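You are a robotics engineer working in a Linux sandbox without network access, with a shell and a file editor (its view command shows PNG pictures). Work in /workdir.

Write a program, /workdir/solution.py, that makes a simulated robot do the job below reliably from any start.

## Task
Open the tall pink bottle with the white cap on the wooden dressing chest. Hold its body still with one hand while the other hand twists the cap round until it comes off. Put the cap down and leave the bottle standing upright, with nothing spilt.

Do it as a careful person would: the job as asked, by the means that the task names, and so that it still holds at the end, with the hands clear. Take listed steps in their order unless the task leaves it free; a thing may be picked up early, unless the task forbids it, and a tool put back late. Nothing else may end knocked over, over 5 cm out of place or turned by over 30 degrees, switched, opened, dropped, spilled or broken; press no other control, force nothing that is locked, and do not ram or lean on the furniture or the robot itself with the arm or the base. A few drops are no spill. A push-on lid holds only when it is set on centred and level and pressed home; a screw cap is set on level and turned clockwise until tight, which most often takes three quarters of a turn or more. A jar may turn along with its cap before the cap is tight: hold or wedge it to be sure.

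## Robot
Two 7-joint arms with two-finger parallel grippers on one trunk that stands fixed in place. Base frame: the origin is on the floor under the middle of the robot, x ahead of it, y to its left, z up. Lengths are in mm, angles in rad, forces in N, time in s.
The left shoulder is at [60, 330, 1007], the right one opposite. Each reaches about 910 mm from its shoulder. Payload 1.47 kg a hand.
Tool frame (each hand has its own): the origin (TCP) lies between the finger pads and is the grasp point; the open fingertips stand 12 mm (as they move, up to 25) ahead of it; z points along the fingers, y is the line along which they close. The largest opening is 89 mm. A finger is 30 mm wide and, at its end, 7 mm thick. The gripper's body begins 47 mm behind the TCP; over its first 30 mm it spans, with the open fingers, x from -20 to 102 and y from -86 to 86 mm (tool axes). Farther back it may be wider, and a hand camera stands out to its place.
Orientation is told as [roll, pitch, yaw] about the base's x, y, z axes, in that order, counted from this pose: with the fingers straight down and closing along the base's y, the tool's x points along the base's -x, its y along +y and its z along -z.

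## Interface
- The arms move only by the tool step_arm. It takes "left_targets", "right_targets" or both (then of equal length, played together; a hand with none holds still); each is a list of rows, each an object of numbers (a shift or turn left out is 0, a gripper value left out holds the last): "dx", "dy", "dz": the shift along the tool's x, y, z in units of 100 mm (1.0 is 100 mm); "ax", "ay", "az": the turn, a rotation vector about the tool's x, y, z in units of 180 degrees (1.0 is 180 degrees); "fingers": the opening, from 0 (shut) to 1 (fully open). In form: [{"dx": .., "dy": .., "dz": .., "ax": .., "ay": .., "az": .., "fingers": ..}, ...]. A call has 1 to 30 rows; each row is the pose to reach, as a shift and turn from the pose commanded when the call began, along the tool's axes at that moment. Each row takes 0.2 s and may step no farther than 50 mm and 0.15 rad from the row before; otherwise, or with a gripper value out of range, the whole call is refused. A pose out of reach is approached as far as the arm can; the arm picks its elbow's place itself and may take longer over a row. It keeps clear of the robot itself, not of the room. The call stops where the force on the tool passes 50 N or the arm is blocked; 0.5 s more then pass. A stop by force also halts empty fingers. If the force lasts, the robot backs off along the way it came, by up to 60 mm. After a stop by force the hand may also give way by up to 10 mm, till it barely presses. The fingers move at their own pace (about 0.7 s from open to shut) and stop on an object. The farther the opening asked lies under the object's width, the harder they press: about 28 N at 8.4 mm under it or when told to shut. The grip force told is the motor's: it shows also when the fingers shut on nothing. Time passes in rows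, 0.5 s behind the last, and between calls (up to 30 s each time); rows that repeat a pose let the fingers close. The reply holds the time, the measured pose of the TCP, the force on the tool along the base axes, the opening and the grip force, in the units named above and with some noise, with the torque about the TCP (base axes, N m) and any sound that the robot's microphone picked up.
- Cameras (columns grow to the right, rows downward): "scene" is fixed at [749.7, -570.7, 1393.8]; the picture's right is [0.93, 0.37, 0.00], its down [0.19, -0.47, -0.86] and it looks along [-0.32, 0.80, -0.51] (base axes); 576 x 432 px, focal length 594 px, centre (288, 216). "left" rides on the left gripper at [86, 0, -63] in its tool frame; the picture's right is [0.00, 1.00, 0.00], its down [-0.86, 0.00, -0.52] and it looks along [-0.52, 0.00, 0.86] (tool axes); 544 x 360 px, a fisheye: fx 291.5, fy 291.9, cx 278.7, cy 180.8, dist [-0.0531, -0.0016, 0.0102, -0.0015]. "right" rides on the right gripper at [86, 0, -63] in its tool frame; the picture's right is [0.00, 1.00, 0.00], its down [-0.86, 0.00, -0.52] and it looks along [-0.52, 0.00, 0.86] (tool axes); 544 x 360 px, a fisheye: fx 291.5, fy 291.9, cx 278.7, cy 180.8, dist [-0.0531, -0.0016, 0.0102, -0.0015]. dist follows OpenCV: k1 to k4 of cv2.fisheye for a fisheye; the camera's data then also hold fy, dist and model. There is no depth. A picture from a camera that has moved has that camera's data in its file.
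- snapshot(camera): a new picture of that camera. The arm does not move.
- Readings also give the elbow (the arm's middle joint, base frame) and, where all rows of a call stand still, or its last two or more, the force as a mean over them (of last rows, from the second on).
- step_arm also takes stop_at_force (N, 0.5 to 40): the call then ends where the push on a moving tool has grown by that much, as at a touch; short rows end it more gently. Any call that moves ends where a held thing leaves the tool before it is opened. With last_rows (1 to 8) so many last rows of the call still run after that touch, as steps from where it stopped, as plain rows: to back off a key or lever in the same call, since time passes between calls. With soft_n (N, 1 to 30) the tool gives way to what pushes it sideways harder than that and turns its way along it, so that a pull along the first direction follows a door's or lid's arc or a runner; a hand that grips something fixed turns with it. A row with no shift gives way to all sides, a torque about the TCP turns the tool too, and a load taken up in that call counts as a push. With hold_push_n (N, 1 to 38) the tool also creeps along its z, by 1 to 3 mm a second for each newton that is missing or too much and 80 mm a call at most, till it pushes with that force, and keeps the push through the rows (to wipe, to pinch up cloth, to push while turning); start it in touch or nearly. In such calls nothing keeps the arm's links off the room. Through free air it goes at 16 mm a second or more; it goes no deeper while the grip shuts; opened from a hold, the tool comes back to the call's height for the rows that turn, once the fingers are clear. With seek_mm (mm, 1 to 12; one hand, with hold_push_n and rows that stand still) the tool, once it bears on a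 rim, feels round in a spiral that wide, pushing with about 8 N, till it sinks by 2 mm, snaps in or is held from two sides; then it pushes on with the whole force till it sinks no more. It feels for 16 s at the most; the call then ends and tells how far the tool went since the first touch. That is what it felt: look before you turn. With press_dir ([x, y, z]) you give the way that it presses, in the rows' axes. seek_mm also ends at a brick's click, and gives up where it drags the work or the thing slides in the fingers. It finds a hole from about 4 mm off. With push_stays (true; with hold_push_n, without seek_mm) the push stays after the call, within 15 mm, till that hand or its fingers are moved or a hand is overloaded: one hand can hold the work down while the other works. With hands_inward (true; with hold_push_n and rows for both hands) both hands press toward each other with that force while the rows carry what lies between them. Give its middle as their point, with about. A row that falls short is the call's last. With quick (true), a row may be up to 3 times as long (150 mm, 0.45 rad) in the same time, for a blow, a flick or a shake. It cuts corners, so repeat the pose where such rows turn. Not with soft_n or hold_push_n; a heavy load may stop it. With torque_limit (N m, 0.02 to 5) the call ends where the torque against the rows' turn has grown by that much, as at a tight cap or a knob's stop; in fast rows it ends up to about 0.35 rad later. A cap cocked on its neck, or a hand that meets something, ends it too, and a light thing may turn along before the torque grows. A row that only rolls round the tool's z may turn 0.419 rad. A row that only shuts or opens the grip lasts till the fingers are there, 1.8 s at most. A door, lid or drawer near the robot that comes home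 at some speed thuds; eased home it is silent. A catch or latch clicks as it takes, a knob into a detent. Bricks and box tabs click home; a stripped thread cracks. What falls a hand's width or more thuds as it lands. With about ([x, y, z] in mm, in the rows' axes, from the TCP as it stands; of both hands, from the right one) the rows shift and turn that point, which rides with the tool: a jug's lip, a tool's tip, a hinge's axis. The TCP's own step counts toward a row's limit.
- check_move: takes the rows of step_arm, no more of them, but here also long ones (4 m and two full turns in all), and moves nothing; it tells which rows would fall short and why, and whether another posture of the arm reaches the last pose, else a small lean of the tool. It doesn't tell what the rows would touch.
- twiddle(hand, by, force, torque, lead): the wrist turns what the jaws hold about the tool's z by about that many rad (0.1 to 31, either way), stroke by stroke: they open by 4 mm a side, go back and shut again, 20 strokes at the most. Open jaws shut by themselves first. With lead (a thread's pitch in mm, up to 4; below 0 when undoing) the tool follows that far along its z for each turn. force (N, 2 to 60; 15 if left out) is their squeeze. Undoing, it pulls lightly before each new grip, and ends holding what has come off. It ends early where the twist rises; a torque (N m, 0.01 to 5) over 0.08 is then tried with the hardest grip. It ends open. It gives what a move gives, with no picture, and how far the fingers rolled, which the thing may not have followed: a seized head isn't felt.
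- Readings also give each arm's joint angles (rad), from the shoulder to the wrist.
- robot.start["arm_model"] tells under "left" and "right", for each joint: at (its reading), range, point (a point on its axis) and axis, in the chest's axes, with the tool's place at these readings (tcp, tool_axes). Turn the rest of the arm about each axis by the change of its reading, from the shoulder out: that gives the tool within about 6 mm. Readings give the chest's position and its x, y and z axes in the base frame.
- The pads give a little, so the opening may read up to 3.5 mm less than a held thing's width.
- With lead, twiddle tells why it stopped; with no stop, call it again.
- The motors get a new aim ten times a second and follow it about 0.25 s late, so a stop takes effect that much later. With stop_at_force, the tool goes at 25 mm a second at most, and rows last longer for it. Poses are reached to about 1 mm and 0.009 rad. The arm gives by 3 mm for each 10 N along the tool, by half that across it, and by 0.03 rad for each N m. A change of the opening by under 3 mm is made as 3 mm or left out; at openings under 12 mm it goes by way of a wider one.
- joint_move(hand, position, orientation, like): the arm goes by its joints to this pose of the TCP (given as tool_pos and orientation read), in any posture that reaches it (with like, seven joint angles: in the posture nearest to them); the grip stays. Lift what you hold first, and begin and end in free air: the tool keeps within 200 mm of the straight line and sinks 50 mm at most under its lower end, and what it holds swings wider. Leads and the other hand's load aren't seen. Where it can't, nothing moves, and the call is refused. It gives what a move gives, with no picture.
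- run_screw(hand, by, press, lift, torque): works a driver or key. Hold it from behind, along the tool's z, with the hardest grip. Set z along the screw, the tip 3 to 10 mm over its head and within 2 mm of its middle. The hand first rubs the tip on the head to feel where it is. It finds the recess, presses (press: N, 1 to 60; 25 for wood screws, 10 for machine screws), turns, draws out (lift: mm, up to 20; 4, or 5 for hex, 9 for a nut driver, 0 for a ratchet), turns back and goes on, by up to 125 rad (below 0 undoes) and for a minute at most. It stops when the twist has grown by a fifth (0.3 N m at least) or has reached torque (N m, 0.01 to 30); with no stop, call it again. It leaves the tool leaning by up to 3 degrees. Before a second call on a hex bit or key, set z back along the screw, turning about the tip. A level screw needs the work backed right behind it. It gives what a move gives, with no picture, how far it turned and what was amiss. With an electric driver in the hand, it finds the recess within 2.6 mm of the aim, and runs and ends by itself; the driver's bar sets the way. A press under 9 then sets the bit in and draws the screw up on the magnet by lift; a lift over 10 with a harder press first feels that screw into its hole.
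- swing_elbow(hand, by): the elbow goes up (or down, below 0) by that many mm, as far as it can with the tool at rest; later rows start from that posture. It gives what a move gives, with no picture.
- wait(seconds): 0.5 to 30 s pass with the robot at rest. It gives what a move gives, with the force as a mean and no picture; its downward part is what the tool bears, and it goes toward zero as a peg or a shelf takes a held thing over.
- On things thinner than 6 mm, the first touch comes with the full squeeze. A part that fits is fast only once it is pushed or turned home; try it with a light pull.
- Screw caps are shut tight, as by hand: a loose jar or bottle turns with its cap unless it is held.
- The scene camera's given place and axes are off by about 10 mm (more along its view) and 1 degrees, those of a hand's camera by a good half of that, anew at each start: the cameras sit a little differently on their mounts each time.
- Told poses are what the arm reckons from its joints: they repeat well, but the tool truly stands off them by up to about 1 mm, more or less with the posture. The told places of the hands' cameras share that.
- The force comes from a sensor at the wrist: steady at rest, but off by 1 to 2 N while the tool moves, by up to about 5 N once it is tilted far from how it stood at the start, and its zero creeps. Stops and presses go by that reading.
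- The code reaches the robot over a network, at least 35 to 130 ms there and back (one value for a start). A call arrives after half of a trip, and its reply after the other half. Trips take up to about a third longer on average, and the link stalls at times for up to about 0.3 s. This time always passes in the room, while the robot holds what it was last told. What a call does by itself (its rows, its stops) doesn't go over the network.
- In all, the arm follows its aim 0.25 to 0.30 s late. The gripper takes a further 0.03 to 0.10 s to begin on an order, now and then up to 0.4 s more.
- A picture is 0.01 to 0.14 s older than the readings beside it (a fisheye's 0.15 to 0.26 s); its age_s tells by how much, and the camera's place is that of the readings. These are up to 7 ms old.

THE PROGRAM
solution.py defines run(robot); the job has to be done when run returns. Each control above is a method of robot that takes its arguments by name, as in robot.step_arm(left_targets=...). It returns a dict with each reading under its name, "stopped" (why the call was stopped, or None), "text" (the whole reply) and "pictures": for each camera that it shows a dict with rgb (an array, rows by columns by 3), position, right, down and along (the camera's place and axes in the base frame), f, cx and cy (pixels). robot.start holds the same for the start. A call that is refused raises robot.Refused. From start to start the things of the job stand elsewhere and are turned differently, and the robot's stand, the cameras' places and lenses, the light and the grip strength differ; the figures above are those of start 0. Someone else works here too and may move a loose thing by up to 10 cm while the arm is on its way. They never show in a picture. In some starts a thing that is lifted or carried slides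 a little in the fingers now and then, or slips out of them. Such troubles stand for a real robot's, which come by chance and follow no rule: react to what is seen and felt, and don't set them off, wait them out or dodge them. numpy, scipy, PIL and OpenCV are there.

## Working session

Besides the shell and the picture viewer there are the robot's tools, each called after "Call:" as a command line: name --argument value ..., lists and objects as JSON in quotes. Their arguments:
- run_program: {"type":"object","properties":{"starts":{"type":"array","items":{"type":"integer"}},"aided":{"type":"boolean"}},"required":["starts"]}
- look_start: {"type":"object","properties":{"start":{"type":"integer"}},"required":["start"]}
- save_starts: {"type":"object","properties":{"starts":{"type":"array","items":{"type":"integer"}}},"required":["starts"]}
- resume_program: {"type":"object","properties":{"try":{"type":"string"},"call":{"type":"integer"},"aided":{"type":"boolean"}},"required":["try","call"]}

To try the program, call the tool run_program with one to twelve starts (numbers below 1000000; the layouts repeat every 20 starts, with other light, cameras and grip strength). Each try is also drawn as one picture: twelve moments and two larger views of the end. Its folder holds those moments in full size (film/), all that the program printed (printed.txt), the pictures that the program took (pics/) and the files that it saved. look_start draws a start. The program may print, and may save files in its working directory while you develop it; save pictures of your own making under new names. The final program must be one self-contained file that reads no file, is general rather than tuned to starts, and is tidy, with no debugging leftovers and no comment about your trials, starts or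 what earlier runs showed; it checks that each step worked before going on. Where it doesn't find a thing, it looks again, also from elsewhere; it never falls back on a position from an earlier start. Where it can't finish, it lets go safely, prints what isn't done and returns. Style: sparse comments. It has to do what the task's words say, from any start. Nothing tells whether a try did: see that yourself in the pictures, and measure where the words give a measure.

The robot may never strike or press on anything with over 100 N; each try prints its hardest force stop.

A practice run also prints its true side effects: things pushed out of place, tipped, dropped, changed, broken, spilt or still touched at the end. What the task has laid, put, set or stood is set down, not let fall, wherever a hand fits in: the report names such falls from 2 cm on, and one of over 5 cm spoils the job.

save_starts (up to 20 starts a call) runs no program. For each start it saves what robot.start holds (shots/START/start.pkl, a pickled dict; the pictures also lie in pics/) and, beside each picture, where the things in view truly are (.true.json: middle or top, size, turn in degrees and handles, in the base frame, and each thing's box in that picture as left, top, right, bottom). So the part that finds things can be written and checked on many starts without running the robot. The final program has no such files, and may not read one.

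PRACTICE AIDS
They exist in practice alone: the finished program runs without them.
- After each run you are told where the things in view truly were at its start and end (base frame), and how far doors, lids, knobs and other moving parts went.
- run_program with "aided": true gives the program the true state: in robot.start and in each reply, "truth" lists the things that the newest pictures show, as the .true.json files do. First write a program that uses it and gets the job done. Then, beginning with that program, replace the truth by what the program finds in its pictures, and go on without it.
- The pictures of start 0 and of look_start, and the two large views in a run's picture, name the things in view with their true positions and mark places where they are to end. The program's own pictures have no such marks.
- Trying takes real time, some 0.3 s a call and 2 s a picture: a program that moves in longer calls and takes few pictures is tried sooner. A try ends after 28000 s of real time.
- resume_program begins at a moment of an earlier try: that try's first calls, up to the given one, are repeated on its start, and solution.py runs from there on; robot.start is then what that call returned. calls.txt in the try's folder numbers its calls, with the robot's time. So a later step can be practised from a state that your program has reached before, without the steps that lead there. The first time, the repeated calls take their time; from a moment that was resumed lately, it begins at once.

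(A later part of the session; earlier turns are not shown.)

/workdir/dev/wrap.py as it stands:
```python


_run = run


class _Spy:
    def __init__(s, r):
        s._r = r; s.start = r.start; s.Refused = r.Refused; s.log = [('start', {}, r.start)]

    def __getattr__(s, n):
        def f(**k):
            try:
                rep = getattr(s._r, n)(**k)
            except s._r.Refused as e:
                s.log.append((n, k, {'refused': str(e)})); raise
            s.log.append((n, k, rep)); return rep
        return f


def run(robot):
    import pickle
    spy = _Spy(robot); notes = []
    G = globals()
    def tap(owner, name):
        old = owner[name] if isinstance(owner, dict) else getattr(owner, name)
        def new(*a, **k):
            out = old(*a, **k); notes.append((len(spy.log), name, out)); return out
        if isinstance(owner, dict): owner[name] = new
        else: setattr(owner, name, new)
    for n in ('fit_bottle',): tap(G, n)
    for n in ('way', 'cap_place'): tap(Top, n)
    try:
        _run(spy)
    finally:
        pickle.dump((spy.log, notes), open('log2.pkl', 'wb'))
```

Call:
run_program --starts '[200,206,207,208,210,211,215,217,218,229,232,239]' --aided false

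```text
start 200: the program ran to its end; ended at 164 s after 92 calls; force stops 0; side effects: none; picture: runs/014_start200/film.png
truly, at the start (base frame, mm): rose water bottle middle [730.0, 28.0, 864.0], turned 105.0 degrees; comb middle [548.0, 225.0, 802.0], turned -95.0 degrees; laundry door lever middle [331.0, 558.0, 1021.0], turned to -0.0 degrees (shut 0.0, open 40.0); stand of gel nail tips middle [588.0, -235.0, 812.0], turned -90.0 degrees; rose water bottle cap middle [730.0, 28.0, 923.0], turned 105.0 degrees; hair dryer middle [741.0, 210.0, 840.0], turned -90.0 degrees
truly, at the end (base frame, mm): rose water bottle middle [731.0, 27.0, 864.0], turned 105.0 degrees; rose water bottle cap middle [661.0, -57.0, 808.0], turned 92.0 degrees; nail polish bottle middle [804.0, -105.0, 835.0], turned -90.0 degrees; lipstick middle [864.0, -75.0, 836.0], turned -90.0 degrees; hair dryer middle [741.0, 210.0, 840.0], turned -90.0 degrees; stand of gel nail tips middle [588.0, -235.0, 812.0], turned -90.0 degrees; nail curing lamp middle [788.0, -235.0, 844.0], turned -90.0 degrees; nail curing lamp start button middle [773.0, -280.0, 890.0], slid to -0.0 (shut 0.0, open 3.0); hair dryer switch middle [763.0, 250.0, 845.0], turned to -11.0 degrees (shut -11.0, open 11.0); comb middle [548.0, 225.0, 802.0], turned -95.0 degrees; nail curing lamp plug middle [969.0, -215.0, 980.0], turned -90.0 degrees; dressing chest right top drawer middle [671.0, -167.0, 678.0], slid to 0.0 (shut 0.0, open 351.0); nail curing lamp cord middle [935.0, -228.0, 846.0]; hair dryer cord middle [922.0, 206.0, 819.0]; dressing chest left top drawer middle [671.0, 217.0, 678.0], slid to 0.0 (shut 0.0, open 351.0); nail curing lamp wall switch middle [968.0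, -278.0, 980.0], turned to 11.0 degrees (shut -11.0, open 11.0)
truly, parts that move: laundry door lever turns from 0 (shut) to 40 (open) degrees: -0 at the start, -0 to -0 on the way, -0 at the end; nail curing lamp start button slides from 0 (shut) to 3 (open) mm: -0 at the start, -0 to -0 on the way, -0 at the end; hair dryer switch turns from -11 (shut) to 11 (open) degrees: -11 at the start, -11 to -11 on the way, -11 at the end; nail curing lamp wall switch turns from -11 (shut) to 11 (open) degrees: 11 at the start, 11 to 11 on the way, 11 at the end; hair dryer wall switch turns from -11 (shut) to 11 (open) degrees: 11 at the start, 11 to 11 on the way, 11 at the end; dressing chest right top drawer slides from 0 (shut) to 351 (open) mm: 0 at the start, 0 to 0 on the way, 0 at the end; dressing chest left top drawer slides from 0 (shut) to 351 (open) mm: 0 at the start, 0 to 0 on the way, 0 at the end; dressing chest left third drawer slides from 0 (shut) to 351 (open) mm: 0 at the start, 0 to 0 on the way, 0 at the end
Done: the cap is off and put down, and the bottle stands upright in its place.

start 206: the program ran to its end; ended at 171 s after 98 calls; force stops 0; side effects: none; picture: runs/014_start206/film.png
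truly, at the start (base frame, mm): rose water bottle middle [731.0, 74.0, 864.0], turned -104.0 degrees; stand of gel nail tips middle [588.0, -235.0, 812.0], turned -90.0 degrees; nail polish bottle middle [628.0, -38.0, 835.0], turned -90.0 degrees; laundry door lever middle [331.0, 558.0, 1021.0], turned to -0.0 degrees (shut 0.0, open 40.0); lipstick middle [688.0, -8.0, 836.0], turned -90.0 degrees; comb middle [548.0, 225.0, 802.0], turned -95.0 degrees; rose water bottle cap middle [731.0, 74.0, 923.0], turned -104.0 degrees
truly, at the end (base frame, mm): rose water bottle middle [731.0, 75.0, 864.0], turned -104.0 degrees; lipstick middle [688.0, -8.0, 836.0], turned -90.0 degrees; nail polish bottle middle [628.0, -38.0, 835.0], turned -90.0 degrees; hair dryer middle [740.0, 210.0, 840.0], turned -90.0 degrees; rose water bottle cap middle [561.0, -127.0, 808.0], turned -169.0 degrees; hair dryer switch middle [763.0, 250.0, 845.0], turned to -11.0 degrees (shut -11.0, open 11.0); comb middle [548.0, 225.0, 802.0], turned -95.0 degrees; nail curing lamp middle [788.0, -235.0, 844.0], turned -90.0 degrees; stand of gel nail tips middle [588.0, -235.0, 812.0], turned -90.0 degrees; nail curing lamp start button middle [773.0, -280.0, 890.0], slid to -0.0 (shut 0.0, open 3.0); hair dryer cord middle [922.0, 206.0, 819.0]; dressing chest left top drawer middle [671.0, 217.0, 678.0], slid to 0.0 (shut 0.0, open 351.0); nail curing lamp plug middle [969.0, -215.0, 980.0], turned -90.0 degrees; dressing chest right top drawer middle [671.0, -167.0, 678.0], slid to 0.0 (shut 0.0, open 351.0); hair dryer wall switch middle [967.0, 292.0, 980.0], turned to 11.0 degrees (shut -11.0, open 11.0); nail curing lamp cord middle [935.0, -228.0, 846.0]
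truly, parts that move: laundry door lever turns from 0 (shut) to 40 (open) degrees: -0 at the start, -0 to -0 on the way, -0 at the end; nail curing lamp start button slides from 0 (shut) to 3 (open) mm: -0 at the start, -0 to -0 on the way, -0 at the end; hair dryer switch turns from -11 (shut) to 11 (open) degrees: -11 at the start, -11 to -11 on the way, -11 at the end; air conditioner wall switch turns from -11 (shut) to 11 (open) degrees: -11 at the start, -11 to -11 on the way, -11 at the end; dressing chest left top drawer slides from 0 (shut) to 351 (open) mm: 0 at the start, 0 to 0 on the way, 0 at the end; dressing chest right top drawer slides from 0 (shut) to 351 (open) mm: 0 at the start, 0 to 0 on the way, 0 at the end; hair dryer wall switch turns from -11 (shut) to 11 (open) degrees: 11 at the start, 11 to 11 on the way, 11 at the end; nail curing lamp wall switch turns from -11 (shut) to 11 (open) degrees: 11 at the start, 11 to 11 on the way, 11 at the end
Done: the cap is off and put down, and the bottle stands upright in its place.

start 207: the program ran to its end; ended at 102 s after 52 calls; force stops 0; side effects: none; picture: runs/014_start207/film.png
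truly, at the start (base frame, mm): rose water bottle middle [548.0, -125.0, 864.0], turned 12.0 degrees; rose water bottle cap middle [548.0, -125.0, 923.0], turned 12.0 degrees; stand of gel nail tips middle [588.0, -235.0, 812.0], turned -90.0 degrees; comb middle [548.0, 225.0, 802.0], turned -95.0 degrees; hair dryer middle [740.0, 210.0, 840.0], turned -90.0 degrees; nail curing lamp start button middle [773.0, -280.0, 890.0], slid to -0.0 (shut 0.0, open 3.0)
truly, at the end (base frame, mm): rose water bottle middle [548.0, -125.0, 864.0], turned 12.0 degrees; nail curing lamp start button middle [773.0, -280.0, 890.0], slid to -0.0 (shut 0.0, open 3.0); stand of gel nail tips middle [588.0, -235.0, 812.0], turned -90.0 degrees; hair dryer middle [740.0, 210.0, 840.0], turned -90.0 degrees; comb middle [548.0, 225.0, 802.0], turned -95.0 degrees; hair dryer switch middle [763.0, 250.0, 845.0], turned to -11.0 degrees (shut -11.0, open 11.0); nail polish bottle middle [729.0, -105.0, 835.0], turned -90.0 degrees; nail curing lamp middle [788.0, -235.0, 844.0], turned -90.0 degrees; rose water bottle cap middle [643.0, -20.0, 808.0], turned -29.0 degrees
truly, parts that move: nail curing lamp start button slides from 0 (shut) to 3 (open) mm: -0 at the start, -0 to -0 on the way, -0 at the end; hair dryer switch turns from -11 (shut) to 11 (open) degrees: -11 at the start, -11 to -11 on the way, -11 at the end; dressing chest right top drawer slides from 0 (shut) to 351 (open) mm: 0 at the start, 0 to 0 on the way, 0 at the end; nail curing lamp wall switch turns from -11 (shut) to 11 (open) degrees: 11 at the start, 11 to 11 on the way, 11 at the end; dressing chest right third drawer slides from 0 (shut) to 351 (open) mm: 0 at the start, 0 to 0 on the way, 0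 at the end; dressing chest left top drawer slides from 0 (shut) to 351 (open) mm: 0 at the start, 0 to 0 on the way, 0 at the end
Done: the cap is off and put down, and the bottle stands upright in its place.

start 208: the program ran to its end; ended at 172 s after 98 calls; force stops 0; side effects: none; picture: runs/014_start208/film.png
truly, at the start (base frame, mm): rose water bottle middle [742.0, -63.0, 864.0], turned 124.0 degrees; stand of gel nail tips middle [588.0, -235.0, 812.0], turned -90.0 degrees; comb middle [548.0, 225.0, 802.0], turned -95.0 degrees; nail polish bottle middle [628.0, -37.0, 835.0], turned -90.0 degrees; rose water bottle cap middle [742.0, -63.0, 923.0], turned 124.0 degrees; nail curing lamp start button middle [773.0, -280.0, 890.0], slid to -0.0 (shut 0.0, open 3.0); lipstick middle [688.0, -7.0, 836.0], turned -90.0 degrees; hair dryer middle [740.0, 210.0, 840.0], turned -90.0 degrees; laundry door lever middle [331.0, 558.0, 1021.0], turned to -0.0 degrees (shut 0.0, open 40.0)
truly, at the end (base frame, mm): rose water bottle middle [745.0, -61.0, 864.0], turned 126.0 degrees; lipstick middle [688.0, -7.0, 836.0], turned -90.0 degrees; nail polish bottle middle [628.0, -37.0, 835.0], turned -90.0 degrees; nail curing lamp start button middle [773.0, -280.0, 890.0], slid to -0.0 (shut 0.0, open 3.0); nail curing lamp middle [788.0, -235.0, 844.0], turned -90.0 degrees; stand of gel nail tips middle [588.0, -235.0, 812.0], turned -90.0 degrees; rose water bottle cap middle [593.0, 83.0, 808.0], turned 88.0 degrees; nail curing lamp plug middle [969.0, -215.0, 980.0], turned -90.0 degrees; nail curing lamp cord middle [935.0, -228.0, 846.0]; dressing chest right top drawer middle [671.0, -167.0, 678.0], slid to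 0.0 (shut 0.0, open 351.0); nail curing lamp wall switch middle [968.0, -278.0, 980.0], turned to 11.0 degrees (shut -11.0, open 11.0); hair dryer middle [740.0, 210.0, 840.0], turned -90.0 degrees; hair dryer switch middle [763.0, 250.0, 845.0], turned to -11.0 degrees (shut -11.0, open 11.0); comb middle [548.0, 225.0, 802.0], turned -95.0 degrees; hair dryer cord middle [922.0, 206.0, 819.0]
truly, parts that move: nail curing lamp start button slides from 0 (shut) to 3 (open) mm: -0 at the start, -0 to -0 on the way, -0 at the end; laundry door lever turns from 0 (shut) to 40 (open) degrees: -0 at the start, -0 to -0 on the way, -0 at the end; hair dryer switch turns from -11 (shut) to 11 (open) degrees: -11 at the start, -11 to -11 on the way, -11 at the end; dressing chest right top drawer slides from 0 (shut) to 351 (open) mm: 0 at the start, 0 to 0 on the way, 0 at the end; nail curing lamp wall switch turns from -11 (shut) to 11 (open) degrees: 11 at the start, 11 to 11 on the way, 11 at the end; hair dryer wall switch turns from -11 (shut) to 11 (open) degrees: 11 at the start, 11 to 11 on the way, 11 at the end; dressing chest left top drawer slides from 0 (shut) to 351 (open) mm: 0 at the start, 0 to 0 on the way, 0 at the end; dressing chest right third drawer slides from 0 (shut) to 351 (open) mm: 0 at the start, 0 to 0 on the way, 0 at the end
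Done: the cap is off and put down, and the bottle stands upright in its place.

start 210: the program ran to its end; ended at 156 s after 89 calls; force stops 0; side effects: none; picture: runs/014_start210/film.png
truly, at the start (base frame, mm): rose water bottle middle [743.0, -18.0, 864.0], turned -165.0 degrees; laundry door lever middle [431.0, 458.0, 1021.0], turned to -0.0 degrees (shut 0.0, open 40.0); stand of gel nail tips middle [688.0, -335.0, 812.0], turned -90.0 degrees; rose water bottle cap middle [743.0, -18.0, 923.0], turned -165.0 degrees; comb middle [648.0, 125.0, 802.0], turned -95.0 degrees
truly, at the end (base frame, mm): rose water bottle middle [742.0, -19.0, 864.0], turned -164.0 degrees; rose water bottle cap middle [716.0, -175.0, 808.0], turned 178.0 degrees; nail polish bottle middle [794.0, -205.0, 835.0], turned -90.0 degrees; comb middle [648.0, 125.0, 802.0], turned -95.0 degrees; lipstick middle [854.0, -175.0, 836.0], turned -90.0 degrees; hair dryer middle [840.0, 110.0, 840.0], turned -90.0 degrees; hair dryer switch middle [863.0, 150.0, 845.0], turned to -11.0 degrees (shut -11.0, open 11.0); stand of gel nail tips middle [688.0, -335.0, 812.0], turned -90.0 degrees; laundry door lever middle [431.0, 458.0, 1021.0], turned to -0.0 degrees (shut 0.0, open 40.0); dressing chest left top drawer middle [771.0, 117.0, 678.0], slid to 0.0 (shut 0.0, open 351.0); nail curing lamp middle [888.0, -335.0, 844.0], turned -90.0 degrees; nail curing lamp start button middle [873.0, -380.0, 890.0], slid to -0.0 (shut 0.0, open 3.0); dressing chest right top drawer middle [771.0, -267.0, 678.0], slid to 0.0 (shut 0.0, open 351.0); laundry door middle [719.0, 469.0, 999.0], turned to 92.0 degrees (shut 0.0, open 100.0); hair dryer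 cord middle [1022.0, 106.0, 819.0]
truly, parts that move: laundry door lever turns from 0 (shut) to 40 (open) degrees: -0 at the start, -0 to -0 on the way, -0 at the end; laundry door turns from 0 (shut) to 100 (open) degrees: 92 at the start, 92 to 92 on the way, 92 at the end; hair dryer switch turns from -11 (shut) to 11 (open) degrees: -11 at the start, -11 to -11 on the way, -11 at the end; dressing chest left top drawer slides from 0 (shut) to 351 (open) mm: 0 at the start, 0 to 0 on the way, 0 at the end; nail curing lamp start button slides from 0 (shut) to 3 (open) mm: -0 at the start, -0 to -0 on the way, -0 at the end; dressing chest right top drawer slides from 0 (shut) to 351 (open) mm: 0 at the start, 0 to 0 on the way, 0 at the end; hair dryer wall switch turns from -11 (shut) to 11 (open) degrees: 11 at the start, 11 to 11 on the way, 11 at the end; nail curing lamp wall switch turns from -11 (shut) to 11 (open) degrees: 11 at the start, 11 to 11 on the way, 11 at the end
Done: the cap is off and put down, and the bottle stands upright in its place.

start 211: the program ran to its end; ended at 149 s after 87 calls; force stops 0; side effects: none; picture: runs/014_start211/film.png
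truly, at the start (base frame, mm): rose water bottle middle [685.0, -76.0, 864.0], turned 8.0 degrees; comb middle [598.0, 175.0, 802.0], turned -95.0 degrees; nail polish bottle middle [618.0, -155.0, 835.0], turned -90.0 degrees; rose water bottle cap middle [685.0, -76.0, 923.0], turned 8.0 degrees; stand of gel nail tips middle [638.0, -285.0, 812.0], turned -90.0 degrees; laundry door lever middle [381.0, 508.0, 1021.0], turned to -0.0 degrees (shut 0.0, open 40.0); lipstick middle [678.0, -125.0, 836.0], turned -90.0 degrees; hair dryer middle [790.0, 160.0, 840.0], turned -90.0 degrees; hair dryer switch middle [813.0, 200.0, 845.0], turned to -11.0 degrees (shut -11.0, open 11.0); laundry door middle [669.0, 519.0, 999.0], turned to 92.0 degrees (shut 0.0, open 100.0)
truly, at the end (base frame, mm): rose water bottle middle [685.0, -76.0, 864.0], turned 8.0 degrees; lipstick middle [678.0, -125.0, 836.0], turned -90.0 degrees; nail polish bottle middle [618.0, -155.0, 835.0], turned -90.0 degrees; rose water bottle cap middle [582.0, -247.0, 808.0], turned -25.0 degrees; stand of gel nail tips middle [638.0, -285.0, 812.0], turned -90.0 degrees; nail curing lamp start button middle [823.0, -330.0, 890.0], slid to -0.0 (shut 0.0, open 3.0); nail curing lamp middle [838.0, -285.0, 844.0], turned -90.0 degrees; comb middle [598.0, 175.0, 802.0], turned -95.0 degrees; hair dryer middle [790.0, 160.0, 840.0], turned -90.0 degrees; dressing chest right top drawer middle [721.0, -217.0, 678.0], slid to 0.0 (shut 0.0, open 351.0); hair dryer switch middle [813.0, 200.0, 845.0], turned to -11.0 degrees (shut -11.0, open 11.0); nail curing lamp plug middle [1019.0, -265.0, 980.0], turned -90.0 degrees; laundry door middle [669.0, 519.0, 999.0], turned to 92.0 degrees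 (shut 0.0, open 100.0); laundry door lever middle [381.0, 508.0, 1021.0], turned to -0.0 degrees (shut 0.0, open 40.0); nail curing lamp cord middle [985.0, -278.0, 846.0]; dressing chest left top drawer middle [721.0, 167.0, 678.0], slid to 0.0 (shut 0.0, open 351.0)
truly, parts that move: laundry door lever turns from 0 (shut) to 40 (open) degrees: -0 at the start, -0 to -0 on the way, -0 at the end; hair dryer switch turns from -11 (shut) to 11 (open) degrees: -11 at the start, -11 to -11 on the way, -11 at the end; laundry door turns from 0 (shut) to 100 (open) degrees: 92 at the start, 92 to 92 on the way, 92 at the end; nail curing lamp start button slides from 0 (shut) to 3 (open) mm: -0 at the start, -0 to -0 on the way, -0 at the end; dressing chest right top drawer slides from 0 (shut) to 351 (open) mm: 0 at the start, 0 to 0 on the way, 0 at the end; dressing chest left top drawer slides from 0 (shut) to 351 (open) mm: 0 at the start, 0 to 0 on the way, 0 at the end; nail curing lamp wall switch turns from -11 (shut) to 11 (open) degrees: 11 at the start, 11 to 11 on the way, 11 at the end; dressing chest left third drawer slides from 0 (shut) to 351 (open) mm: 0 at the start, 0 to 0 on the way, 0 at the end
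Done: the cap is off and put down, and the bottle stands upright in its place.

start 215: the program ran to its end; ended at 175 s after 101 calls; force stops 0; side effects: none; picture: runs/014_start215/film.png
truly, at the start (base frame, mm): rose water bottle middle [701.0, 147.0, 864.0], turned -3.0 degrees; laundry door lever middle [431.0, 558.0, 1021.0], turned to -0.0 degrees (shut 0.0, open 40.0); rose water bottle cap middle [701.0, 147.0, 923.0], turned -3.0 degrees; comb middle [648.0, 225.0, 802.0], turned -95.0 degrees
truly, at the end (base frame, mm): rose water bottle middle [702.0, 147.0, 864.0], turned -3.0 degrees; comb middle [648.0, 225.0, 802.0], turned -95.0 degrees; hair dryer middle [840.0, 210.0, 840.0], turned -90.0 degrees; nail polish bottle middle [767.0, -105.0, 835.0], turned -90.0 degrees; lipstick middle [827.0, -75.0, 836.0], turned -90.0 degrees; hair dryer switch middle [863.0, 250.0, 845.0], turned to -11.0 degrees (shut -11.0, open 11.0); rose water bottle cap middle [631.0, -212.0, 808.0], turned -23.0 degrees; dressing chest left top drawer middle [771.0, 217.0, 678.0], slid to 0.0 (shut 0.0, open 351.0); stand of gel nail tips middle [688.0, -235.0, 812.0], turned -90.0 degrees; hair dryer cord middle [1022.0, 206.0, 819.0]
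truly, parts that move: laundry door lever turns from 0 (shut) to 40 (open) degrees: -0 at the start, -0 to -0 on the way, -0 at the end; hair dryer switch turns from -11 (shut) to 11 (open) degrees: -11 at the start, -11 to -11 on the way, -11 at the end; dressing chest left top drawer slides from 0 (shut) to 351 (open) mm: 0 at the start, 0 to 0 on the way, 0 at the end; dressing chest right top drawer slides from 0 (shut) to 351 (open) mm: 0 at the start, 0 to 0 on the way, 0 at the end; hair dryer wall switch turns from -11 (shut) to 11 (open) degrees: 11 at the start, 11 to 11 on the way, 11 at the end; laundry door turns from 0 (shut) to 100 (open) degrees: 92 at the start, 92 to 92 on the way, 92 at the end; dressing chest left third drawer slides from 0 (shut) to 351 (open) mm: 0 at the start, 0 to 0 on the way, 0 at the end; nail curing lamp start button slides from 0 (shut) to 3 (open) mm: -0 at the start, -0 to -0 on the way, -0 at the end
Done: the cap is off and put down, and the bottle stands upright in its place.

start 217: the program ran to its end; ended at 145 s after 85 calls; force stops 0; side effects: none; picture: runs/014_start217/film.png
truly, at the start (base frame, mm): rose water bottle middle [637.0, 11.0, 864.0], turned -170.0 degrees; rose water bottle cap middle [637.0, 11.0, 923.0], turned -170.0 degrees; stand of gel nail tips middle [588.0, -235.0, 812.0], turned -90.0 degrees; comb middle [548.0, 225.0, 802.0], turned -95.0 degrees; nail curing lamp start button middle [773.0, -280.0, 890.0], slid to -0.0 (shut 0.0, open 3.0); laundry door lever middle [331.0, 558.0, 1021.0], turned to -0.0 degrees (shut 0.0, open 40.0); nail curing lamp middle [788.0, -235.0, 844.0], turned -90.0 degrees
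truly, at the end (base frame, mm): rose water bottle middle [636.0, 13.0, 864.0], turned -170.0 degrees; rose water bottle cap middle [660.0, -64.0, 808.0], turned 169.0 degrees; stand of gel nail tips middle [588.0, -235.0, 812.0], turned -90.0 degrees; nail polish bottle middle [802.0, -105.0, 835.0], turned -90.0 degrees; comb middle [548.0, 225.0, 802.0], turned -95.0 degrees; hair dryer middle [740.0, 210.0, 840.0], turned -90.0 degrees; nail curing lamp start button middle [773.0, -280.0, 890.0], slid to -0.0 (shut 0.0, open 3.0); lipstick middle [862.0, -75.0, 836.0], turned -90.0 degrees; nail curing lamp middle [788.0, -235.0, 844.0], turned -90.0 degrees; dressing chest right top drawer middle [671.0, -167.0, 678.0], slid to 0.0 (shut 0.0, open 351.0); hair dryer switch middle [763.0, 250.0, 845.0], turned to -11.0 degrees (shut -11.0, open 11.0); nail curing lamp plug middle [969.0, -215.0, 980.0], turned -90.0 degrees
truly, parts that move: nail curing lamp start button slides from 0 (shut) to 3 (open) mm: -0 at the start, -0 to -0 on the way, -0 at the end; laundry door lever turns from 0 (shut) to 40 (open) degrees: -0 at the start, -0 to -0 on the way, -0 at the end; hair dryer switch turns from -11 (shut) to 11 (open) degrees: -11 at the start, -11 to -11 on the way, -11 at the end; dressing chest right top drawer slides from 0 (shut) to 351 (open) mm: 0 at the start, 0 to 0 on the way, 0 at the end; dressing chest left top drawer slides from 0 (shut) to 351 (open) mm: 0 at the start, 0 to 0 on the way, 0 at the end; hair dryer wall switch turns from -11 (shut) to 11 (open) degrees: 11 at the start, 11 to 11 on the way, 11 at the end; nail curing lamp wall switch turns from -11 (shut) to 11 (open) degrees: 11 at the start, 11 to 11 on the way, 11 at the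 end; dressing chest right third drawer slides from 0 (shut) to 351 (open) mm: 0 at the start, 0 to 0 on the way, 0 at the end
Done: the cap is off and put down, and the bottle stands upright in its place.

start 218: the program ran to its end; ended at 206 s after 123 calls; force stops 0; side effects: none; picture: runs/014_start218/film.png
truly, at the start (base frame, mm): rose water bottle middle [698.0, -289.0, 864.0], turned 178.0 degrees; comb middle [598.0, 125.0, 802.0], turned -95.0 degrees; stand of gel nail tips middle [638.0, -335.0, 812.0], turned -90.0 degrees; rose water bottle cap middle [698.0, -289.0, 923.0], turned 178.0 degrees; hair dryer middle [791.0, 110.0, 840.0], turned -90.0 degrees
truly, at the end (base frame, mm): rose water bottle middle [698.0, -288.0, 864.0], turned 176.0 degrees; rose water bottle cap middle [589.0, -259.0, 808.0], turned 129.0 degrees; stand of gel nail tips middle [638.0, -335.0, 812.0], turned -90.0 degrees; nail polish bottle middle [714.0, -205.0, 835.0], turned -90.0 degrees; nail curing lamp start button middle [823.0, -380.0, 890.0], slid to -0.0 (shut 0.0, open 3.0); lipstick middle [774.0, -175.0, 836.0], turned -90.0 degrees; nail curing lamp middle [838.0, -335.0, 844.0], turned -90.0 degrees; dressing chest right top drawer middle [721.0, -267.0, 678.0], slid to 0.0 (shut 0.0, open 351.0); nail curing lamp plug middle [1019.0, -315.0, 980.0], turned -90.0 degrees; laundry door middle [669.0, 468.0, 999.0], turned to 92.0 degrees (shut 0.0, open 100.0); laundry door lever middle [381.0, 458.0, 1021.0], turned to -0.0 degrees (shut 0.0, open 40.0); nail curing lamp cord middle [985.0, -328.0, 846.0]; comb middle [598.0, 125.0, 802.0], turned -95.0 degrees; nail curing lamp wall switch middle [1018.0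, -378.0, 980.0], turned to 11.0 degrees (shut -11.0, open 11.0); hair dryer middle [791.0, 110.0, 840.0], turned -90.0 degrees; hair dryer switch middle [813.0, 150.0, 845.0], turned to -11.0 degrees (shut -11.0, open 11.0)
truly, parts that move: laundry door turns from 0 (shut) to 100 (open) degrees: 92 at the start, 92 to 92 on the way, 92 at the end; laundry door lever turns from 0 (shut) to 40 (open) degrees: -0 at the start, -0 to -0 on the way, -0 at the end; hair dryer switch turns from -11 (shut) to 11 (open) degrees: -11 at the start, -11 to -11 on the way, -11 at the end; nail curing lamp start button slides from 0 (shut) to 3 (open) mm: -0 at the start, -0 to -0 on the way, -0 at the end; dressing chest right top drawer slides from 0 (shut) to 351 (open) mm: 0 at the start, 0 to 0 on the way, 0 at the end; nail curing lamp wall switch turns from -11 (shut) to 11 (open) degrees: 11 at the start, 11 to 11 on the way, 11 at the end; dressing chest left top drawer slides from 0 (shut) to 351 (open) mm: 0 at the start, 0 to 0 on the way, 0 at the end; dressing chest left third drawer slides from 0 (shut) to 351 (open) mm: 0 at the start, 0 to 0 on the way, 0 at the end
The bottle stands short of its goal; taking it anew.
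The bottle stands short of its goal; taking it anew.
Done: the cap is off and put down, and the bottle stands upright in its place.

start 229: the program ran to its end; ended at 163 s after 94 calls; force stops 0; side effects: none; picture: runs/014_start229/film.png
truly, at the start (base frame, mm): rose water bottle middle [809.0, -66.0, 864.0], turned 56.0 degrees; comb middle [648.0, 225.0, 802.0], turned -95.0 degrees; nail polish bottle middle [643.0, -105.0, 835.0], turned -90.0 degrees; lipstick middle [703.0, -75.0, 836.0], turned -90.0 degrees; rose water bottle cap middle [809.0, -66.0, 923.0], turned 56.0 degrees; hair dryer middle [840.0, 210.0, 840.0], turned -90.0 degrees; laundry door lever middle [431.0, 558.0, 1021.0], turned to -0.0 degrees (shut 0.0, open 40.0)
truly, at the end (base frame, mm): rose water bottle middle [809.0, -64.0, 864.0], turned 56.0 degrees; lipstick middle [703.0, -75.0, 836.0], turned -90.0 degrees; nail polish bottle middle [643.0, -105.0, 835.0], turned -90.0 degrees; stand of gel nail tips middle [688.0, -235.0, 812.0], turned -90.0 degrees; nail curing lamp start button middle [873.0, -280.0, 890.0], slid to -0.0 (shut 0.0, open 3.0); rose water bottle cap middle [633.0, -244.0, 808.0], turned 34.0 degrees; nail curing lamp middle [888.0, -235.0, 844.0], turned -90.0 degrees; dressing chest right top drawer middle [771.0, -167.0, 678.0], slid to 0.0 (shut 0.0, open 351.0); nail curing lamp plug middle [1069.0, -215.0, 980.0], turned -90.0 degrees; hair dryer middle [840.0, 210.0, 840.0], turned -90.0 degrees; nail curing lamp cord middle [1035.0, -228.0, 846.0]; nail curing lamp wall switch middle [1068.0, -278.0, 980.0], turned to 11.0 degrees (shut -11.0, open 11.0); comb middle [648.0, 225.0, 802.0], turned -95.0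 degrees; hair dryer switch middle [863.0, 250.0, 845.0], turned to -11.0 degrees (shut -11.0, open 11.0)
truly, parts that move: laundry door lever turns from 0 (shut) to 40 (open) degrees: -0 at the start, -0 to -0 on the way, -0 at the end; nail curing lamp start button slides from 0 (shut) to 3 (open) mm: -0 at the start, -0 to -0 on the way, -0 at the end; dressing chest right top drawer slides from 0 (shut) to 351 (open) mm: 0 at the start, 0 to 0 on the way, 0 at the end; nail curing lamp wall switch turns from -11 (shut) to 11 (open) degrees: 11 at the start, 11 to 11 on the way, 11 at the end; hair dryer switch turns from -11 (shut) to 11 (open) degrees: -11 at the start, -11 to -11 on the way, -11 at the end; dressing chest left top drawer slides from 0 (shut) to 351 (open) mm: 0 at the start, 0 to 0 on the way, 0 at the end; dressing chest right third drawer slides from 0 (shut) to 351 (open) mm: 0 at the start, 0 to 0 on the way, 0 at the end; dressing chest left third drawer slides from 0 (shut) to 351 (open) mm: 0 at the start, 0 to 0 on the way, 0 at the end
Done: the cap is off and put down, and the bottle stands upright in its place.

start 232: the program ran to its end; ended at 217 s after 132 calls; force stops 0; side effects: none; picture: runs/014_start232/film.png
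truly, at the start (base frame, mm): rose water bottle middle [790.0, -21.0, 864.0], turned -107.0 degrees; laundry door lever middle [381.0, 458.0, 1021.0], turned to -0.0 degrees (shut 0.0, open 40.0); comb middle [598.0, 125.0, 802.0], turned -95.0 degrees; laundry door middle [669.0, 469.0, 999.0], turned to 92.0 degrees (shut 0.0, open 100.0); hair dryer middle [790.0, 110.0, 840.0], turned -90.0 degrees; rose water bottle cap middle [790.0, -21.0, 923.0], turned -107.0 degrees
truly, at the end (base frame, mm): rose water bottle middle [790.0, -20.0, 864.0], turned -112.0 degrees; rose water bottle cap middle [711.0, -160.0, 808.0], turned 147.0 degrees; lipstick middle [738.0, -213.0, 836.0], turned -90.0 degrees; hair dryer middle [790.0, 110.0, 840.0], turned -90.0 degrees; nail polish bottle middle [678.0, -243.0, 835.0], turned -90.0 degrees; hair dryer switch middle [813.0, 150.0, 845.0], turned to -11.0 degrees (shut -11.0, open 11.0); comb middle [598.0, 125.0, 802.0], turned -95.0 degrees; nail curing lamp middle [838.0, -335.0, 844.0], turned -90.0 degrees; hair dryer cord middle [972.0, 106.0, 819.0]; stand of gel nail tips middle [638.0, -335.0, 812.0], turned -90.0 degrees; nail curing lamp start button middle [823.0, -380.0, 890.0], slid to -0.0 (shut 0.0, open 3.0); dressing chest left top drawer middle [721.0, 117.0, 678.0], slid to 0.0 (shut 0.0, open 351.0); hair dryer wall switch middle [1017.0, 192.0, 980.0], turned to 11.0 degrees (shut -11.0, open 11.0); nail curing lamp plug middle [1019.0, -315.0, 980.0], turned -90.0 degrees; laundry door middle [669.0, 469.0, 999.0], turned to 92.0 degrees (shut 0.0, open 100.0); dressing chest right top drawer middle [721.0, -267.0, 678.0], slid to 0.0 (shut 0.0, open 351.0)
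truly, parts that move: laundry door lever turns from 0 (shut) to 40 (open) degrees: -0 at the start, -0 to -0 on the way, -0 at the end; laundry door turns from 0 (shut) to 100 (open) degrees: 92 at the start, 92 to 92 on the way, 92 at the end; hair dryer switch turns from -11 (shut) to 11 (open) degrees: -11 at the start, -11 to -11 on the way, -11 at the end; nail curing lamp start button slides from 0 (shut) to 3 (open) mm: -0 at the start, -0 to -0 on the way, -0 at the end; dressing chest left top drawer slides from 0 (shut) to 351 (open) mm: 0 at the start, 0 to 0 on the way, 0 at the end; hair dryer wall switch turns from -11 (shut) to 11 (open) degrees: 11 at the start, 11 to 11 on the way, 11 at the end; dressing chest right top drawer slides from 0 (shut) to 351 (open) mm: 0 at the start, 0 to 0 on the way, 0 at the end; nail curing lamp wall switch turns from -11 (shut) to 11 (open) degrees: 11 at the start, 11 to 11 on the way, 11 at the end
The bottle stands short of its goal; taking it anew.
The bottle stands short of its goal; taking it anew.
The bottle stands short of its goal; taking it anew.
Done: the cap is off and put down, and the bottle stands upright in its place.

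start 239: the program ran to its end; ended at 176 s after 105 calls; force stops 0; side effects: none; picture: runs/014_start239/film.png
truly, at the start (base frame, mm): rose water bottle middle [760.0, -117.0, 864.0], turned -152.0 degrees; comb middle [598.0, 125.0, 802.0], turned -95.0 degrees; stand of gel nail tips middle [638.0, -335.0, 812.0], turned -90.0 degrees; laundry door lever middle [381.0, 458.0, 1021.0], turned to -0.0 degrees (shut 0.0, open 40.0); rose water bottle cap middle [760.0, -117.0, 923.0], turned -152.0 degrees; nail polish bottle middle [761.0, -205.0, 835.0], turned -90.0 degrees
truly, at the end (base frame, mm): rose water bottle middle [760.0, -116.0, 864.0], turned -154.0 degrees; rose water bottle cap middle [689.0, -192.0, 808.0], turned -173.0 degrees; nail polish bottle middle [761.0, -205.0, 835.0], turned -90.0 degrees; lipstick middle [821.0, -175.0, 836.0], turned -90.0 degrees; stand of gel nail tips middle [638.0, -335.0, 812.0], turned -90.0 degrees; nail curing lamp start button middle [823.0, -380.0, 890.0], slid to -0.0 (shut 0.0, open 3.0); nail curing lamp middle [838.0, -335.0, 844.0], turned -90.0 degrees; hair dryer middle [790.0, 110.0, 840.0], turned -90.0 degrees; comb middle [598.0, 125.0, 802.0], turned -95.0 degrees; hair dryer switch middle [813.0, 150.0, 845.0], turned to -11.0 degrees (shut -11.0, open 11.0); dressing chest right top drawer middle [721.0, -267.0, 678.0], slid to 0.0 (shut 0.0, open 351.0); nail curing lamp plug middle [1019.0, -315.0, 980.0], turned -90.0 degrees; nail curing lamp cord middle [985.0, -328.0, 846.0]; laundry door middle [669.0, 469.0, 999.0], turned to 92.0 degrees (shut 0.0, open 100.0); laundry door lever middle [381.0, 458.0, 1021.0], turned to -0.0 degrees (shut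 0.0, open 40.0); nail curing lamp wall switch middle [1018.0, -378.0, 980.0], turned to 11.0 degrees (shut -11.0, open 11.0)
truly, parts that move: laundry door lever turns from 0 (shut) to 40 (open) degrees: -0 at the start, -0 to -0 on the way, -0 at the end; laundry door turns from 0 (shut) to 100 (open) degrees: 92 at the start, 92 to 92 on the way, 92 at the end; hair dryer switch turns from -11 (shut) to 11 (open) degrees: -11 at the start, -11 to -11 on the way, -11 at the end; nail curing lamp start button slides from 0 (shut) to 3 (open) mm: -0 at the start, -0 to -0 on the way, -0 at the end; dressing chest right top drawer slides from 0 (shut) to 351 (open) mm: 0 at the start, 0 to 0 on the way, 0 at the end; nail curing lamp wall switch turns from -11 (shut) to 11 (open) degrees: 11 at the start, 11 to 11 on the way, 11 at the end; dressing chest left top drawer slides from 0 (shut) to 351 (open) mm: 0 at the start, 0 to 0 on the way, 0 at the end; dressing chest left third drawer slides from 0 (shut) to 351 (open) mm: 0 at the start, 0 to 0 on the way, 0 at the end
The bottle stands short of its goal; taking it anew.
Done: the cap is off and put down, and the bottle stands upright in its place.
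```

View /workdir/runs/014_start232/film.png

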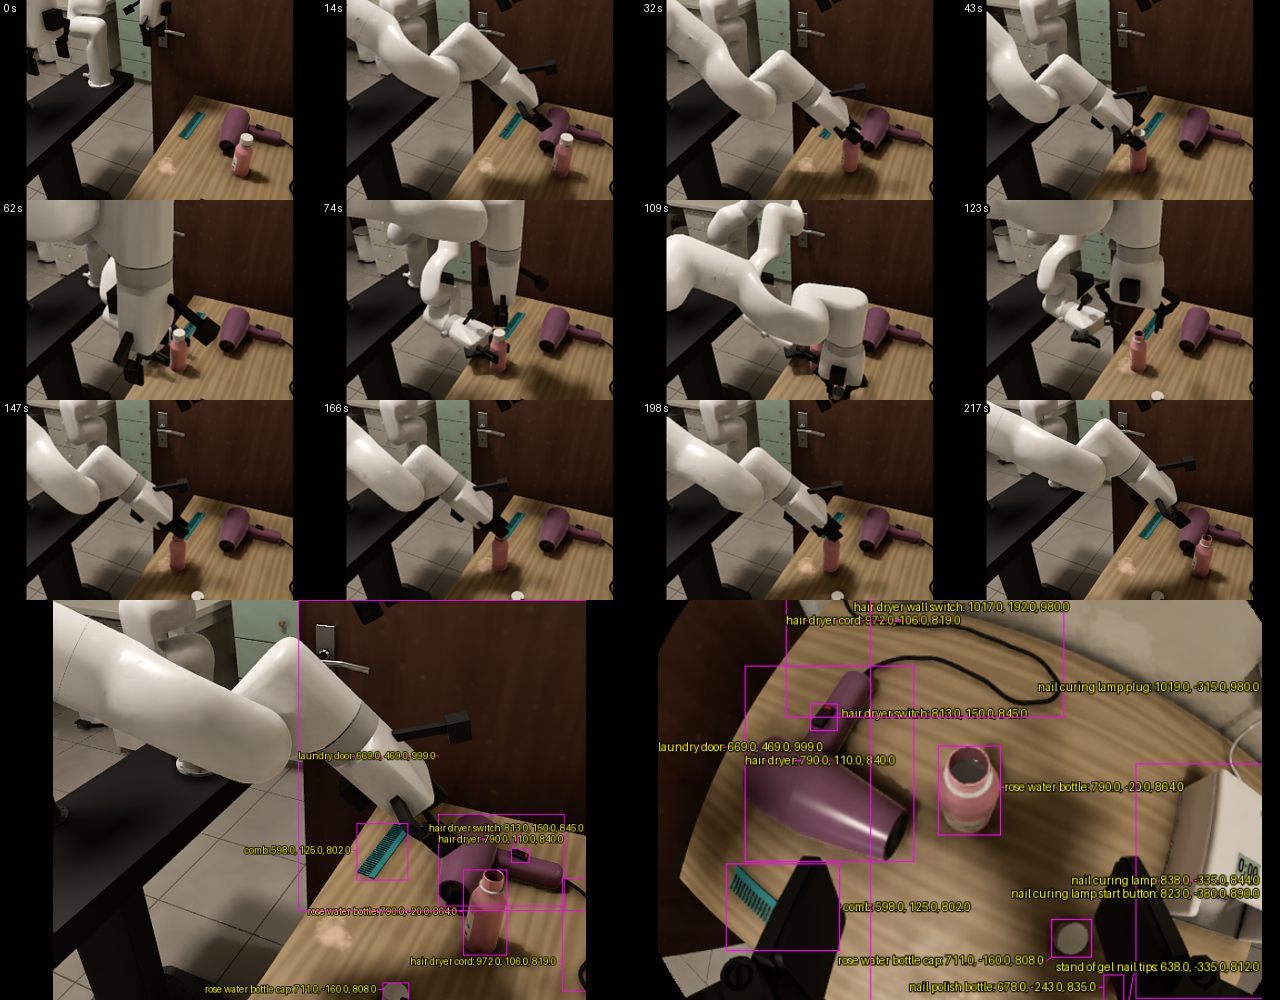

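```bash
cd /workdir/runs; ls 014_start232 014_start232/film; head -c 1500 014_start232/calls.txt; echo; sed -n '15,60p' 014_start232/calls.txt | cut -c1-160
```

```text
014_start232:
calls.txt
film
film.png
pics
printed.txt
solution.py

014_start232/film:
00_0s.png
01_14s.png
02_32s.png
03_43s.png
04_62s.png
05_74s.png
06_109s.png
07_123s.png
08_147s.png
09_166s.png
10_198s.png
11_217s.png
1 4.2 s joint_move
2 8.2 s joint_move
3 9.3 s wait
4 9.4 s snapshot
5 10.7 s wait
6 10.8 s snapshot
7 13.8 s step_arm
8 14.9 s wait
9 15.0 s snapshot
10 17.1 s step_arm
11 18.2 s wait
12 18.3 s snapshot
13 21.0 s step_arm
14 22.1 s wait
15 23.7 s step_arm
16 24.9 s step_arm
17 26.6 s step_arm
18 28.6 s step_arm
19 30.3 s step_arm
20 32.3 s step_arm
21 34.0 s step_arm
22 35.9 s step_arm
23 37.7 s step_arm
24 39.4 s step_arm
25 41.8 s step_arm
26 43.2 s step_arm
27 45.3 s step_arm
28 46.4 s wait
29 46.5 s snapshot
30 47.7 s step_arm
31 50.1 s joint_move
32 53.2 s step_arm
33 54.3 s wait
34 54.4 s snapshot
35 56.5 s step_arm
36 57.6 s wait
37 57.7 s snapshot
38 62.1 s step_arm
39 63.2 s wait
40 63.3 s snapshot
41 64.6 s step_arm
42 65.7 s wait
43 67.7 s step_arm
44 68.8 s wait
45 68.9 s snapshot
46 71.1 s step_arm
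47 72.2 s wait
48 72.3 s snapshot
49 73.8 s step_arm
50 77.1 s step_arm
51 78.2 s wait
52 79.6 s step_arm
53 102.3 s twiddle
54 104.1 s step_arm
55 105.9 s step_arm
56 107.5 s step_arm
57 109.3 s step_arm
58 111.5 s step_arm
59 112.8 s step_arm
60 115.0 s step_arm
61 116.4 s step_arm
62 117.5 s wait
63 117.6 s snapshot
64 119.1 s step_arm
65 121.3 s step_arm
66 123.0 s step_arm
67 125.7 s joint_move
68 127.7 s step_arm
69 130.9 s joint_move
70 132.0 s wait
71 132.1 s snapshot
72 133.4 s wait
73 133.5 s snapshot
74 136.3 s step_arm
75 137.4 s wait
76 137.5 s snapshot
77 139.5 s step_arm
78 140.6 s wait
79 140.7 s snapshot
80 143.4 s step_arm
81 144.5 s wait
82 146.1 s s
15 23.7 s step_arm
16 24.9 s step_arm
17 26.6 s step_arm
18 28.6 s step_arm
19 30.3 s step_arm
20 32.3 s step_arm
21 34.0 s step_arm
22 35.9 s step_arm
23 37.7 s step_arm
24 39.4 s step_arm
25 41.8 s step_arm
26 43.2 s step_arm
27 45.3 s step_arm
28 46.4 s wait
29 46.5 s snapshot
30 47.7 s step_arm
31 50.1 s joint_move
32 53.2 s step_arm
33 54.3 s wait
34 54.4 s snapshot
35 56.5 s step_arm
36 57.6 s wait
37 57.7 s snapshot
38 62.1 s step_arm
39 63.2 s wait
40 63.3 s snapshot
41 64.6 s step_arm
42 65.7 s wait
43 67.7 s step_arm
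44 68.8 s wait
45 68.9 s snapshot
46 71.1 s step_arm
47 72.2 s wait
48 72.3 s snapshot
49 73.8 s step_arm
50 77.1 s step_arm
51 78.2 s wait
52 79.6 s step_arm
53 102.3 s twiddle
54 104.1 s step_arm
55 105.9 s step_arm
56 107.5 s step_arm
57 109.3 s step_arm
58 111.5 s step_arm
59 112.8 s step_arm
60 115.0 s step_arm
```

```bash
cd /workdir/dev; cp main.py main_v3.py; cat main.py wrap.py > ../solution.py
```

```text
(no output)
```

Call:
run_program --starts '[232,218,239]' --aided true

```text
start 232: the program ran to its end; ended at 201 s after 119 calls; force stops 0; side effects: none; picture: runs/015_start232/film.png
truly, at the start (base frame, mm): rose water bottle middle [790.0, -21.0, 864.0], turned -107.0 degrees; laundry door lever middle [381.0, 458.0, 1021.0], turned to -0.0 degrees (shut 0.0, open 40.0); comb middle [598.0, 125.0, 802.0], turned -95.0 degrees; laundry door middle [669.0, 469.0, 999.0], turned to 92.0 degrees (shut 0.0, open 100.0); hair dryer middle [790.0, 110.0, 840.0], turned -90.0 degrees; rose water bottle cap middle [790.0, -21.0, 923.0], turned -107.0 degrees
truly, at the end (base frame, mm): rose water bottle middle [791.0, -20.0, 864.0], turned -112.0 degrees; rose water bottle cap middle [712.0, -160.0, 808.0], turned 142.0 degrees; lipstick middle [738.0, -213.0, 836.0], turned -90.0 degrees; hair dryer middle [790.0, 110.0, 840.0], turned -90.0 degrees; nail polish bottle middle [678.0, -243.0, 835.0], turned -90.0 degrees; hair dryer switch middle [813.0, 150.0, 845.0], turned to -11.0 degrees (shut -11.0, open 11.0); comb middle [598.0, 125.0, 802.0], turned -95.0 degrees; nail curing lamp middle [838.0, -335.0, 844.0], turned -90.0 degrees; hair dryer cord middle [972.0, 106.0, 819.0]; stand of gel nail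 tips middle [638.0, -335.0, 812.0], turned -90.0 degrees; nail curing lamp start button middle [823.0, -380.0, 890.0], slid to -0.0 (shut 0.0, open 3.0); dressing chest left top drawer middle [721.0, 117.0, 678.0], slid to 0.0 (shut 0.0, open 351.0); hair dryer wall switch middle [1017.0, 192.0, 980.0], turned to 11.0 degrees (shut -11.0, open 11.0); nail curing lamp plug middle [1019.0, -315.0, 980.0], turned -90.0 degrees; laundry door middle [669.0, 469.0, 999.0], turned to 92.0 degrees (shut 0.0, open 100.0); dressing chest right top drawer middle [721.0, -267.0, 678.0], slid to 0.0 (shut 0.0, open 351.0)
truly, parts that move: laundry door lever turns from 0 (shut) to 40 (open) degrees: -0 at the start, -0 to -0 on the way, -0 at the end; laundry door turns from 0 (shut) to 100 (open) degrees: 92 at the start, 92 to 92 on the way, 92 at the end; hair dryer switch turns from -11 (shut) to 11 (open) degrees: -11 at the start, -11 to -11 on the way, -11 at the end; nail curing lamp start button slides from 0 (shut) to 3 (open) mm: -0 at the start, -0 to -0 on the way, -0 at the end; dressing chest left top drawer slides from 0 (shut) to 351 (open) mm: 0 at the start, 0 to 0 on the way, 0 at the end; hair dryer wall switch turns from -11 (shut) to 11 (open) degrees: 11 at the start, 11 to 11 on the way, 11 at the end; dressing chest right top drawer slides from 0 (shut) to 351 (open) mm: 0 at the start, 0 to 0 on the way, 0 at the end; nail curing lamp wall switch turns from -11 (shut) to 11 (open) degrees: 11 at the start, 11 to 11 on the way, 11 at the end
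The bottle stands short of its goal; taking it anew.
The bottle stands short of its goal; taking it anew.
Done: the cap is off and put down, and the bottle stands upright in its place.

start 218: the program ran to its end; ended at 173 s after 98 calls; force stops 0; side effects: none; picture: runs/015_start218/film.png
truly, at the start (base frame, mm): rose water bottle middle [698.0, -289.0, 864.0], turned 178.0 degrees; comb middle [598.0, 125.0, 802.0], turned -95.0 degrees; stand of gel nail tips middle [638.0, -335.0, 812.0], turned -90.0 degrees; rose water bottle cap middle [698.0, -289.0, 923.0], turned 178.0 degrees; hair dryer middle [791.0, 110.0, 840.0], turned -90.0 degrees
truly, at the end (base frame, mm): rose water bottle middle [699.0, -290.0, 864.0], turned 178.0 degrees; rose water bottle cap middle [583.0, -255.0, 808.0], turned 123.0 degrees; stand of gel nail tips middle [638.0, -335.0, 812.0], turned -90.0 degrees; nail polish bottle middle [714.0, -205.0, 835.0], turned -90.0 degrees; nail curing lamp start button middle [823.0, -380.0, 890.0], slid to -0.0 (shut 0.0, open 3.0); lipstick middle [774.0, -175.0, 836.0], turned -90.0 degrees; nail curing lamp middle [838.0, -335.0, 844.0], turned -90.0 degrees; dressing chest right top drawer middle [721.0, -267.0, 678.0], slid to 0.0 (shut 0.0, open 351.0); nail curing lamp plug middle [1019.0, -315.0, 980.0], turned -90.0 degrees; laundry door middle [669.0, 468.0, 999.0], turned to 92.0 degrees (shut 0.0, open 100.0); laundry door lever middle [381.0, 458.0, 1021.0], turned to -0.0 degrees (shut 0.0, open 40.0); nail curing lamp cord middle [985.0, -328.0, 846.0]; nail curing lamp wall switch middle [1018.0, -378.0, 980.0], turned to 11.0 degrees (shut -11.0, open 11.0); comb middle [598.0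, 125.0, 802.0], turned -95.0 degrees; hair dryer middle [791.0, 110.0, 840.0], turned -90.0 degrees; hair dryer switch middle [813.0, 150.0, 845.0], turned to -11.0 degrees (shut -11.0, open 11.0)
truly, parts that move: laundry door turns from 0 (shut) to 100 (open) degrees: 92 at the start, 92 to 92 on the way, 92 at the end; laundry door lever turns from 0 (shut) to 40 (open) degrees: -0 at the start, -0 to -0 on the way, -0 at the end; hair dryer switch turns from -11 (shut) to 11 (open) degrees: -11 at the start, -11 to -11 on the way, -11 at the end; nail curing lamp start button slides from 0 (shut) to 3 (open) mm: -0 at the start, -0 to -0 on the way, -0 at the end; dressing chest right top drawer slides from 0 (shut) to 351 (open) mm: 0 at the start, 0 to 0 on the way, 0 at the end; nail curing lamp wall switch turns from -11 (shut) to 11 (open) degrees: 11 at the start, 11 to 11 on the way, 11 at the end; dressing chest left top drawer slides from 0 (shut) to 351 (open) mm: 0 at the start, 0 to 0 on the way, 0 at the end; dressing chest left third drawer slides from 0 (shut) to 351 (open) mm: 0 at the start, 0 to 0 on the way, 0 at the end
Done: the cap is off and put down, and the bottle stands upright in its place.

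start 239: the program ran to its end; ended at 174 s after 103 calls; force stops 0; side effects: none; picture: runs/015_start239/film.png
truly, at the start (base frame, mm): rose water bottle middle [760.0, -117.0, 864.0], turned -152.0 degrees; comb middle [598.0, 125.0, 802.0], turned -95.0 degrees; stand of gel nail tips middle [638.0, -335.0, 812.0], turned -90.0 degrees; laundry door lever middle [381.0, 458.0, 1021.0], turned to -0.0 degrees (shut 0.0, open 40.0); rose water bottle cap middle [760.0, -117.0, 923.0], turned -152.0 degrees; nail polish bottle middle [761.0, -205.0, 835.0], turned -90.0 degrees
truly, at the end (base frame, mm): rose water bottle middle [758.0, -116.0, 864.0], turned -151.0 degrees; rose water bottle cap middle [687.0, -190.0, 808.0], turned -171.0 degrees; nail polish bottle middle [761.0, -205.0, 835.0], turned -90.0 degrees; lipstick middle [821.0, -175.0, 836.0], turned -90.0 degrees; stand of gel nail tips middle [638.0, -335.0, 812.0], turned -90.0 degrees; nail curing lamp start button middle [823.0, -380.0, 890.0], slid to -0.0 (shut 0.0, open 3.0); nail curing lamp middle [838.0, -335.0, 844.0], turned -90.0 degrees; hair dryer middle [790.0, 110.0, 840.0], turned -90.0 degrees; comb middle [598.0, 125.0, 802.0], turned -95.0 degrees; hair dryer switch middle [813.0, 150.0, 845.0], turned to -11.0 degrees (shut -11.0, open 11.0); dressing chest right top drawer middle [721.0, -267.0, 678.0], slid to 0.0 (shut 0.0, open 351.0); nail curing lamp plug middle [1019.0, -315.0, 980.0], turned -90.0 degrees; nail curing lamp cord middle [985.0, -328.0, 846.0]; laundry door middle [669.0, 469.0, 999.0], turned to 92.0 degrees (shut 0.0, open 100.0); laundry door lever middle [381.0, 458.0, 1021.0], turned to -0.0 degrees (shut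 0.0, open 40.0); nail curing lamp wall switch middle [1018.0, -378.0, 980.0], turned to 11.0 degrees (shut -11.0, open 11.0)
truly, parts that move: laundry door lever turns from 0 (shut) to 40 (open) degrees: -0 at the start, -0 to -0 on the way, -0 at the end; laundry door turns from 0 (shut) to 100 (open) degrees: 92 at the start, 92 to 92 on the way, 92 at the end; hair dryer switch turns from -11 (shut) to 11 (open) degrees: -11 at the start, -11 to -11 on the way, -11 at the end; nail curing lamp start button slides from 0 (shut) to 3 (open) mm: -0 at the start, -0 to -0 on the way, -0 at the end; dressing chest right top drawer slides from 0 (shut) to 351 (open) mm: 0 at the start, 0 to 0 on the way, 0 at the end; nail curing lamp wall switch turns from -11 (shut) to 11 (open) degrees: 11 at the start, 11 to 11 on the way, 11 at the end; dressing chest left top drawer slides from 0 (shut) to 351 (open) mm: 0 at the start, 0 to 0 on the way, 0 at the end; dressing chest left third drawer slides from 0 (shut) to 351 (open) mm: 0 at the start, 0 to 0 on the way, 0 at the end
The bottle stands short of its goal; taking it anew.
Done: the cap is off and put down, and the bottle stands upright in its place.
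```

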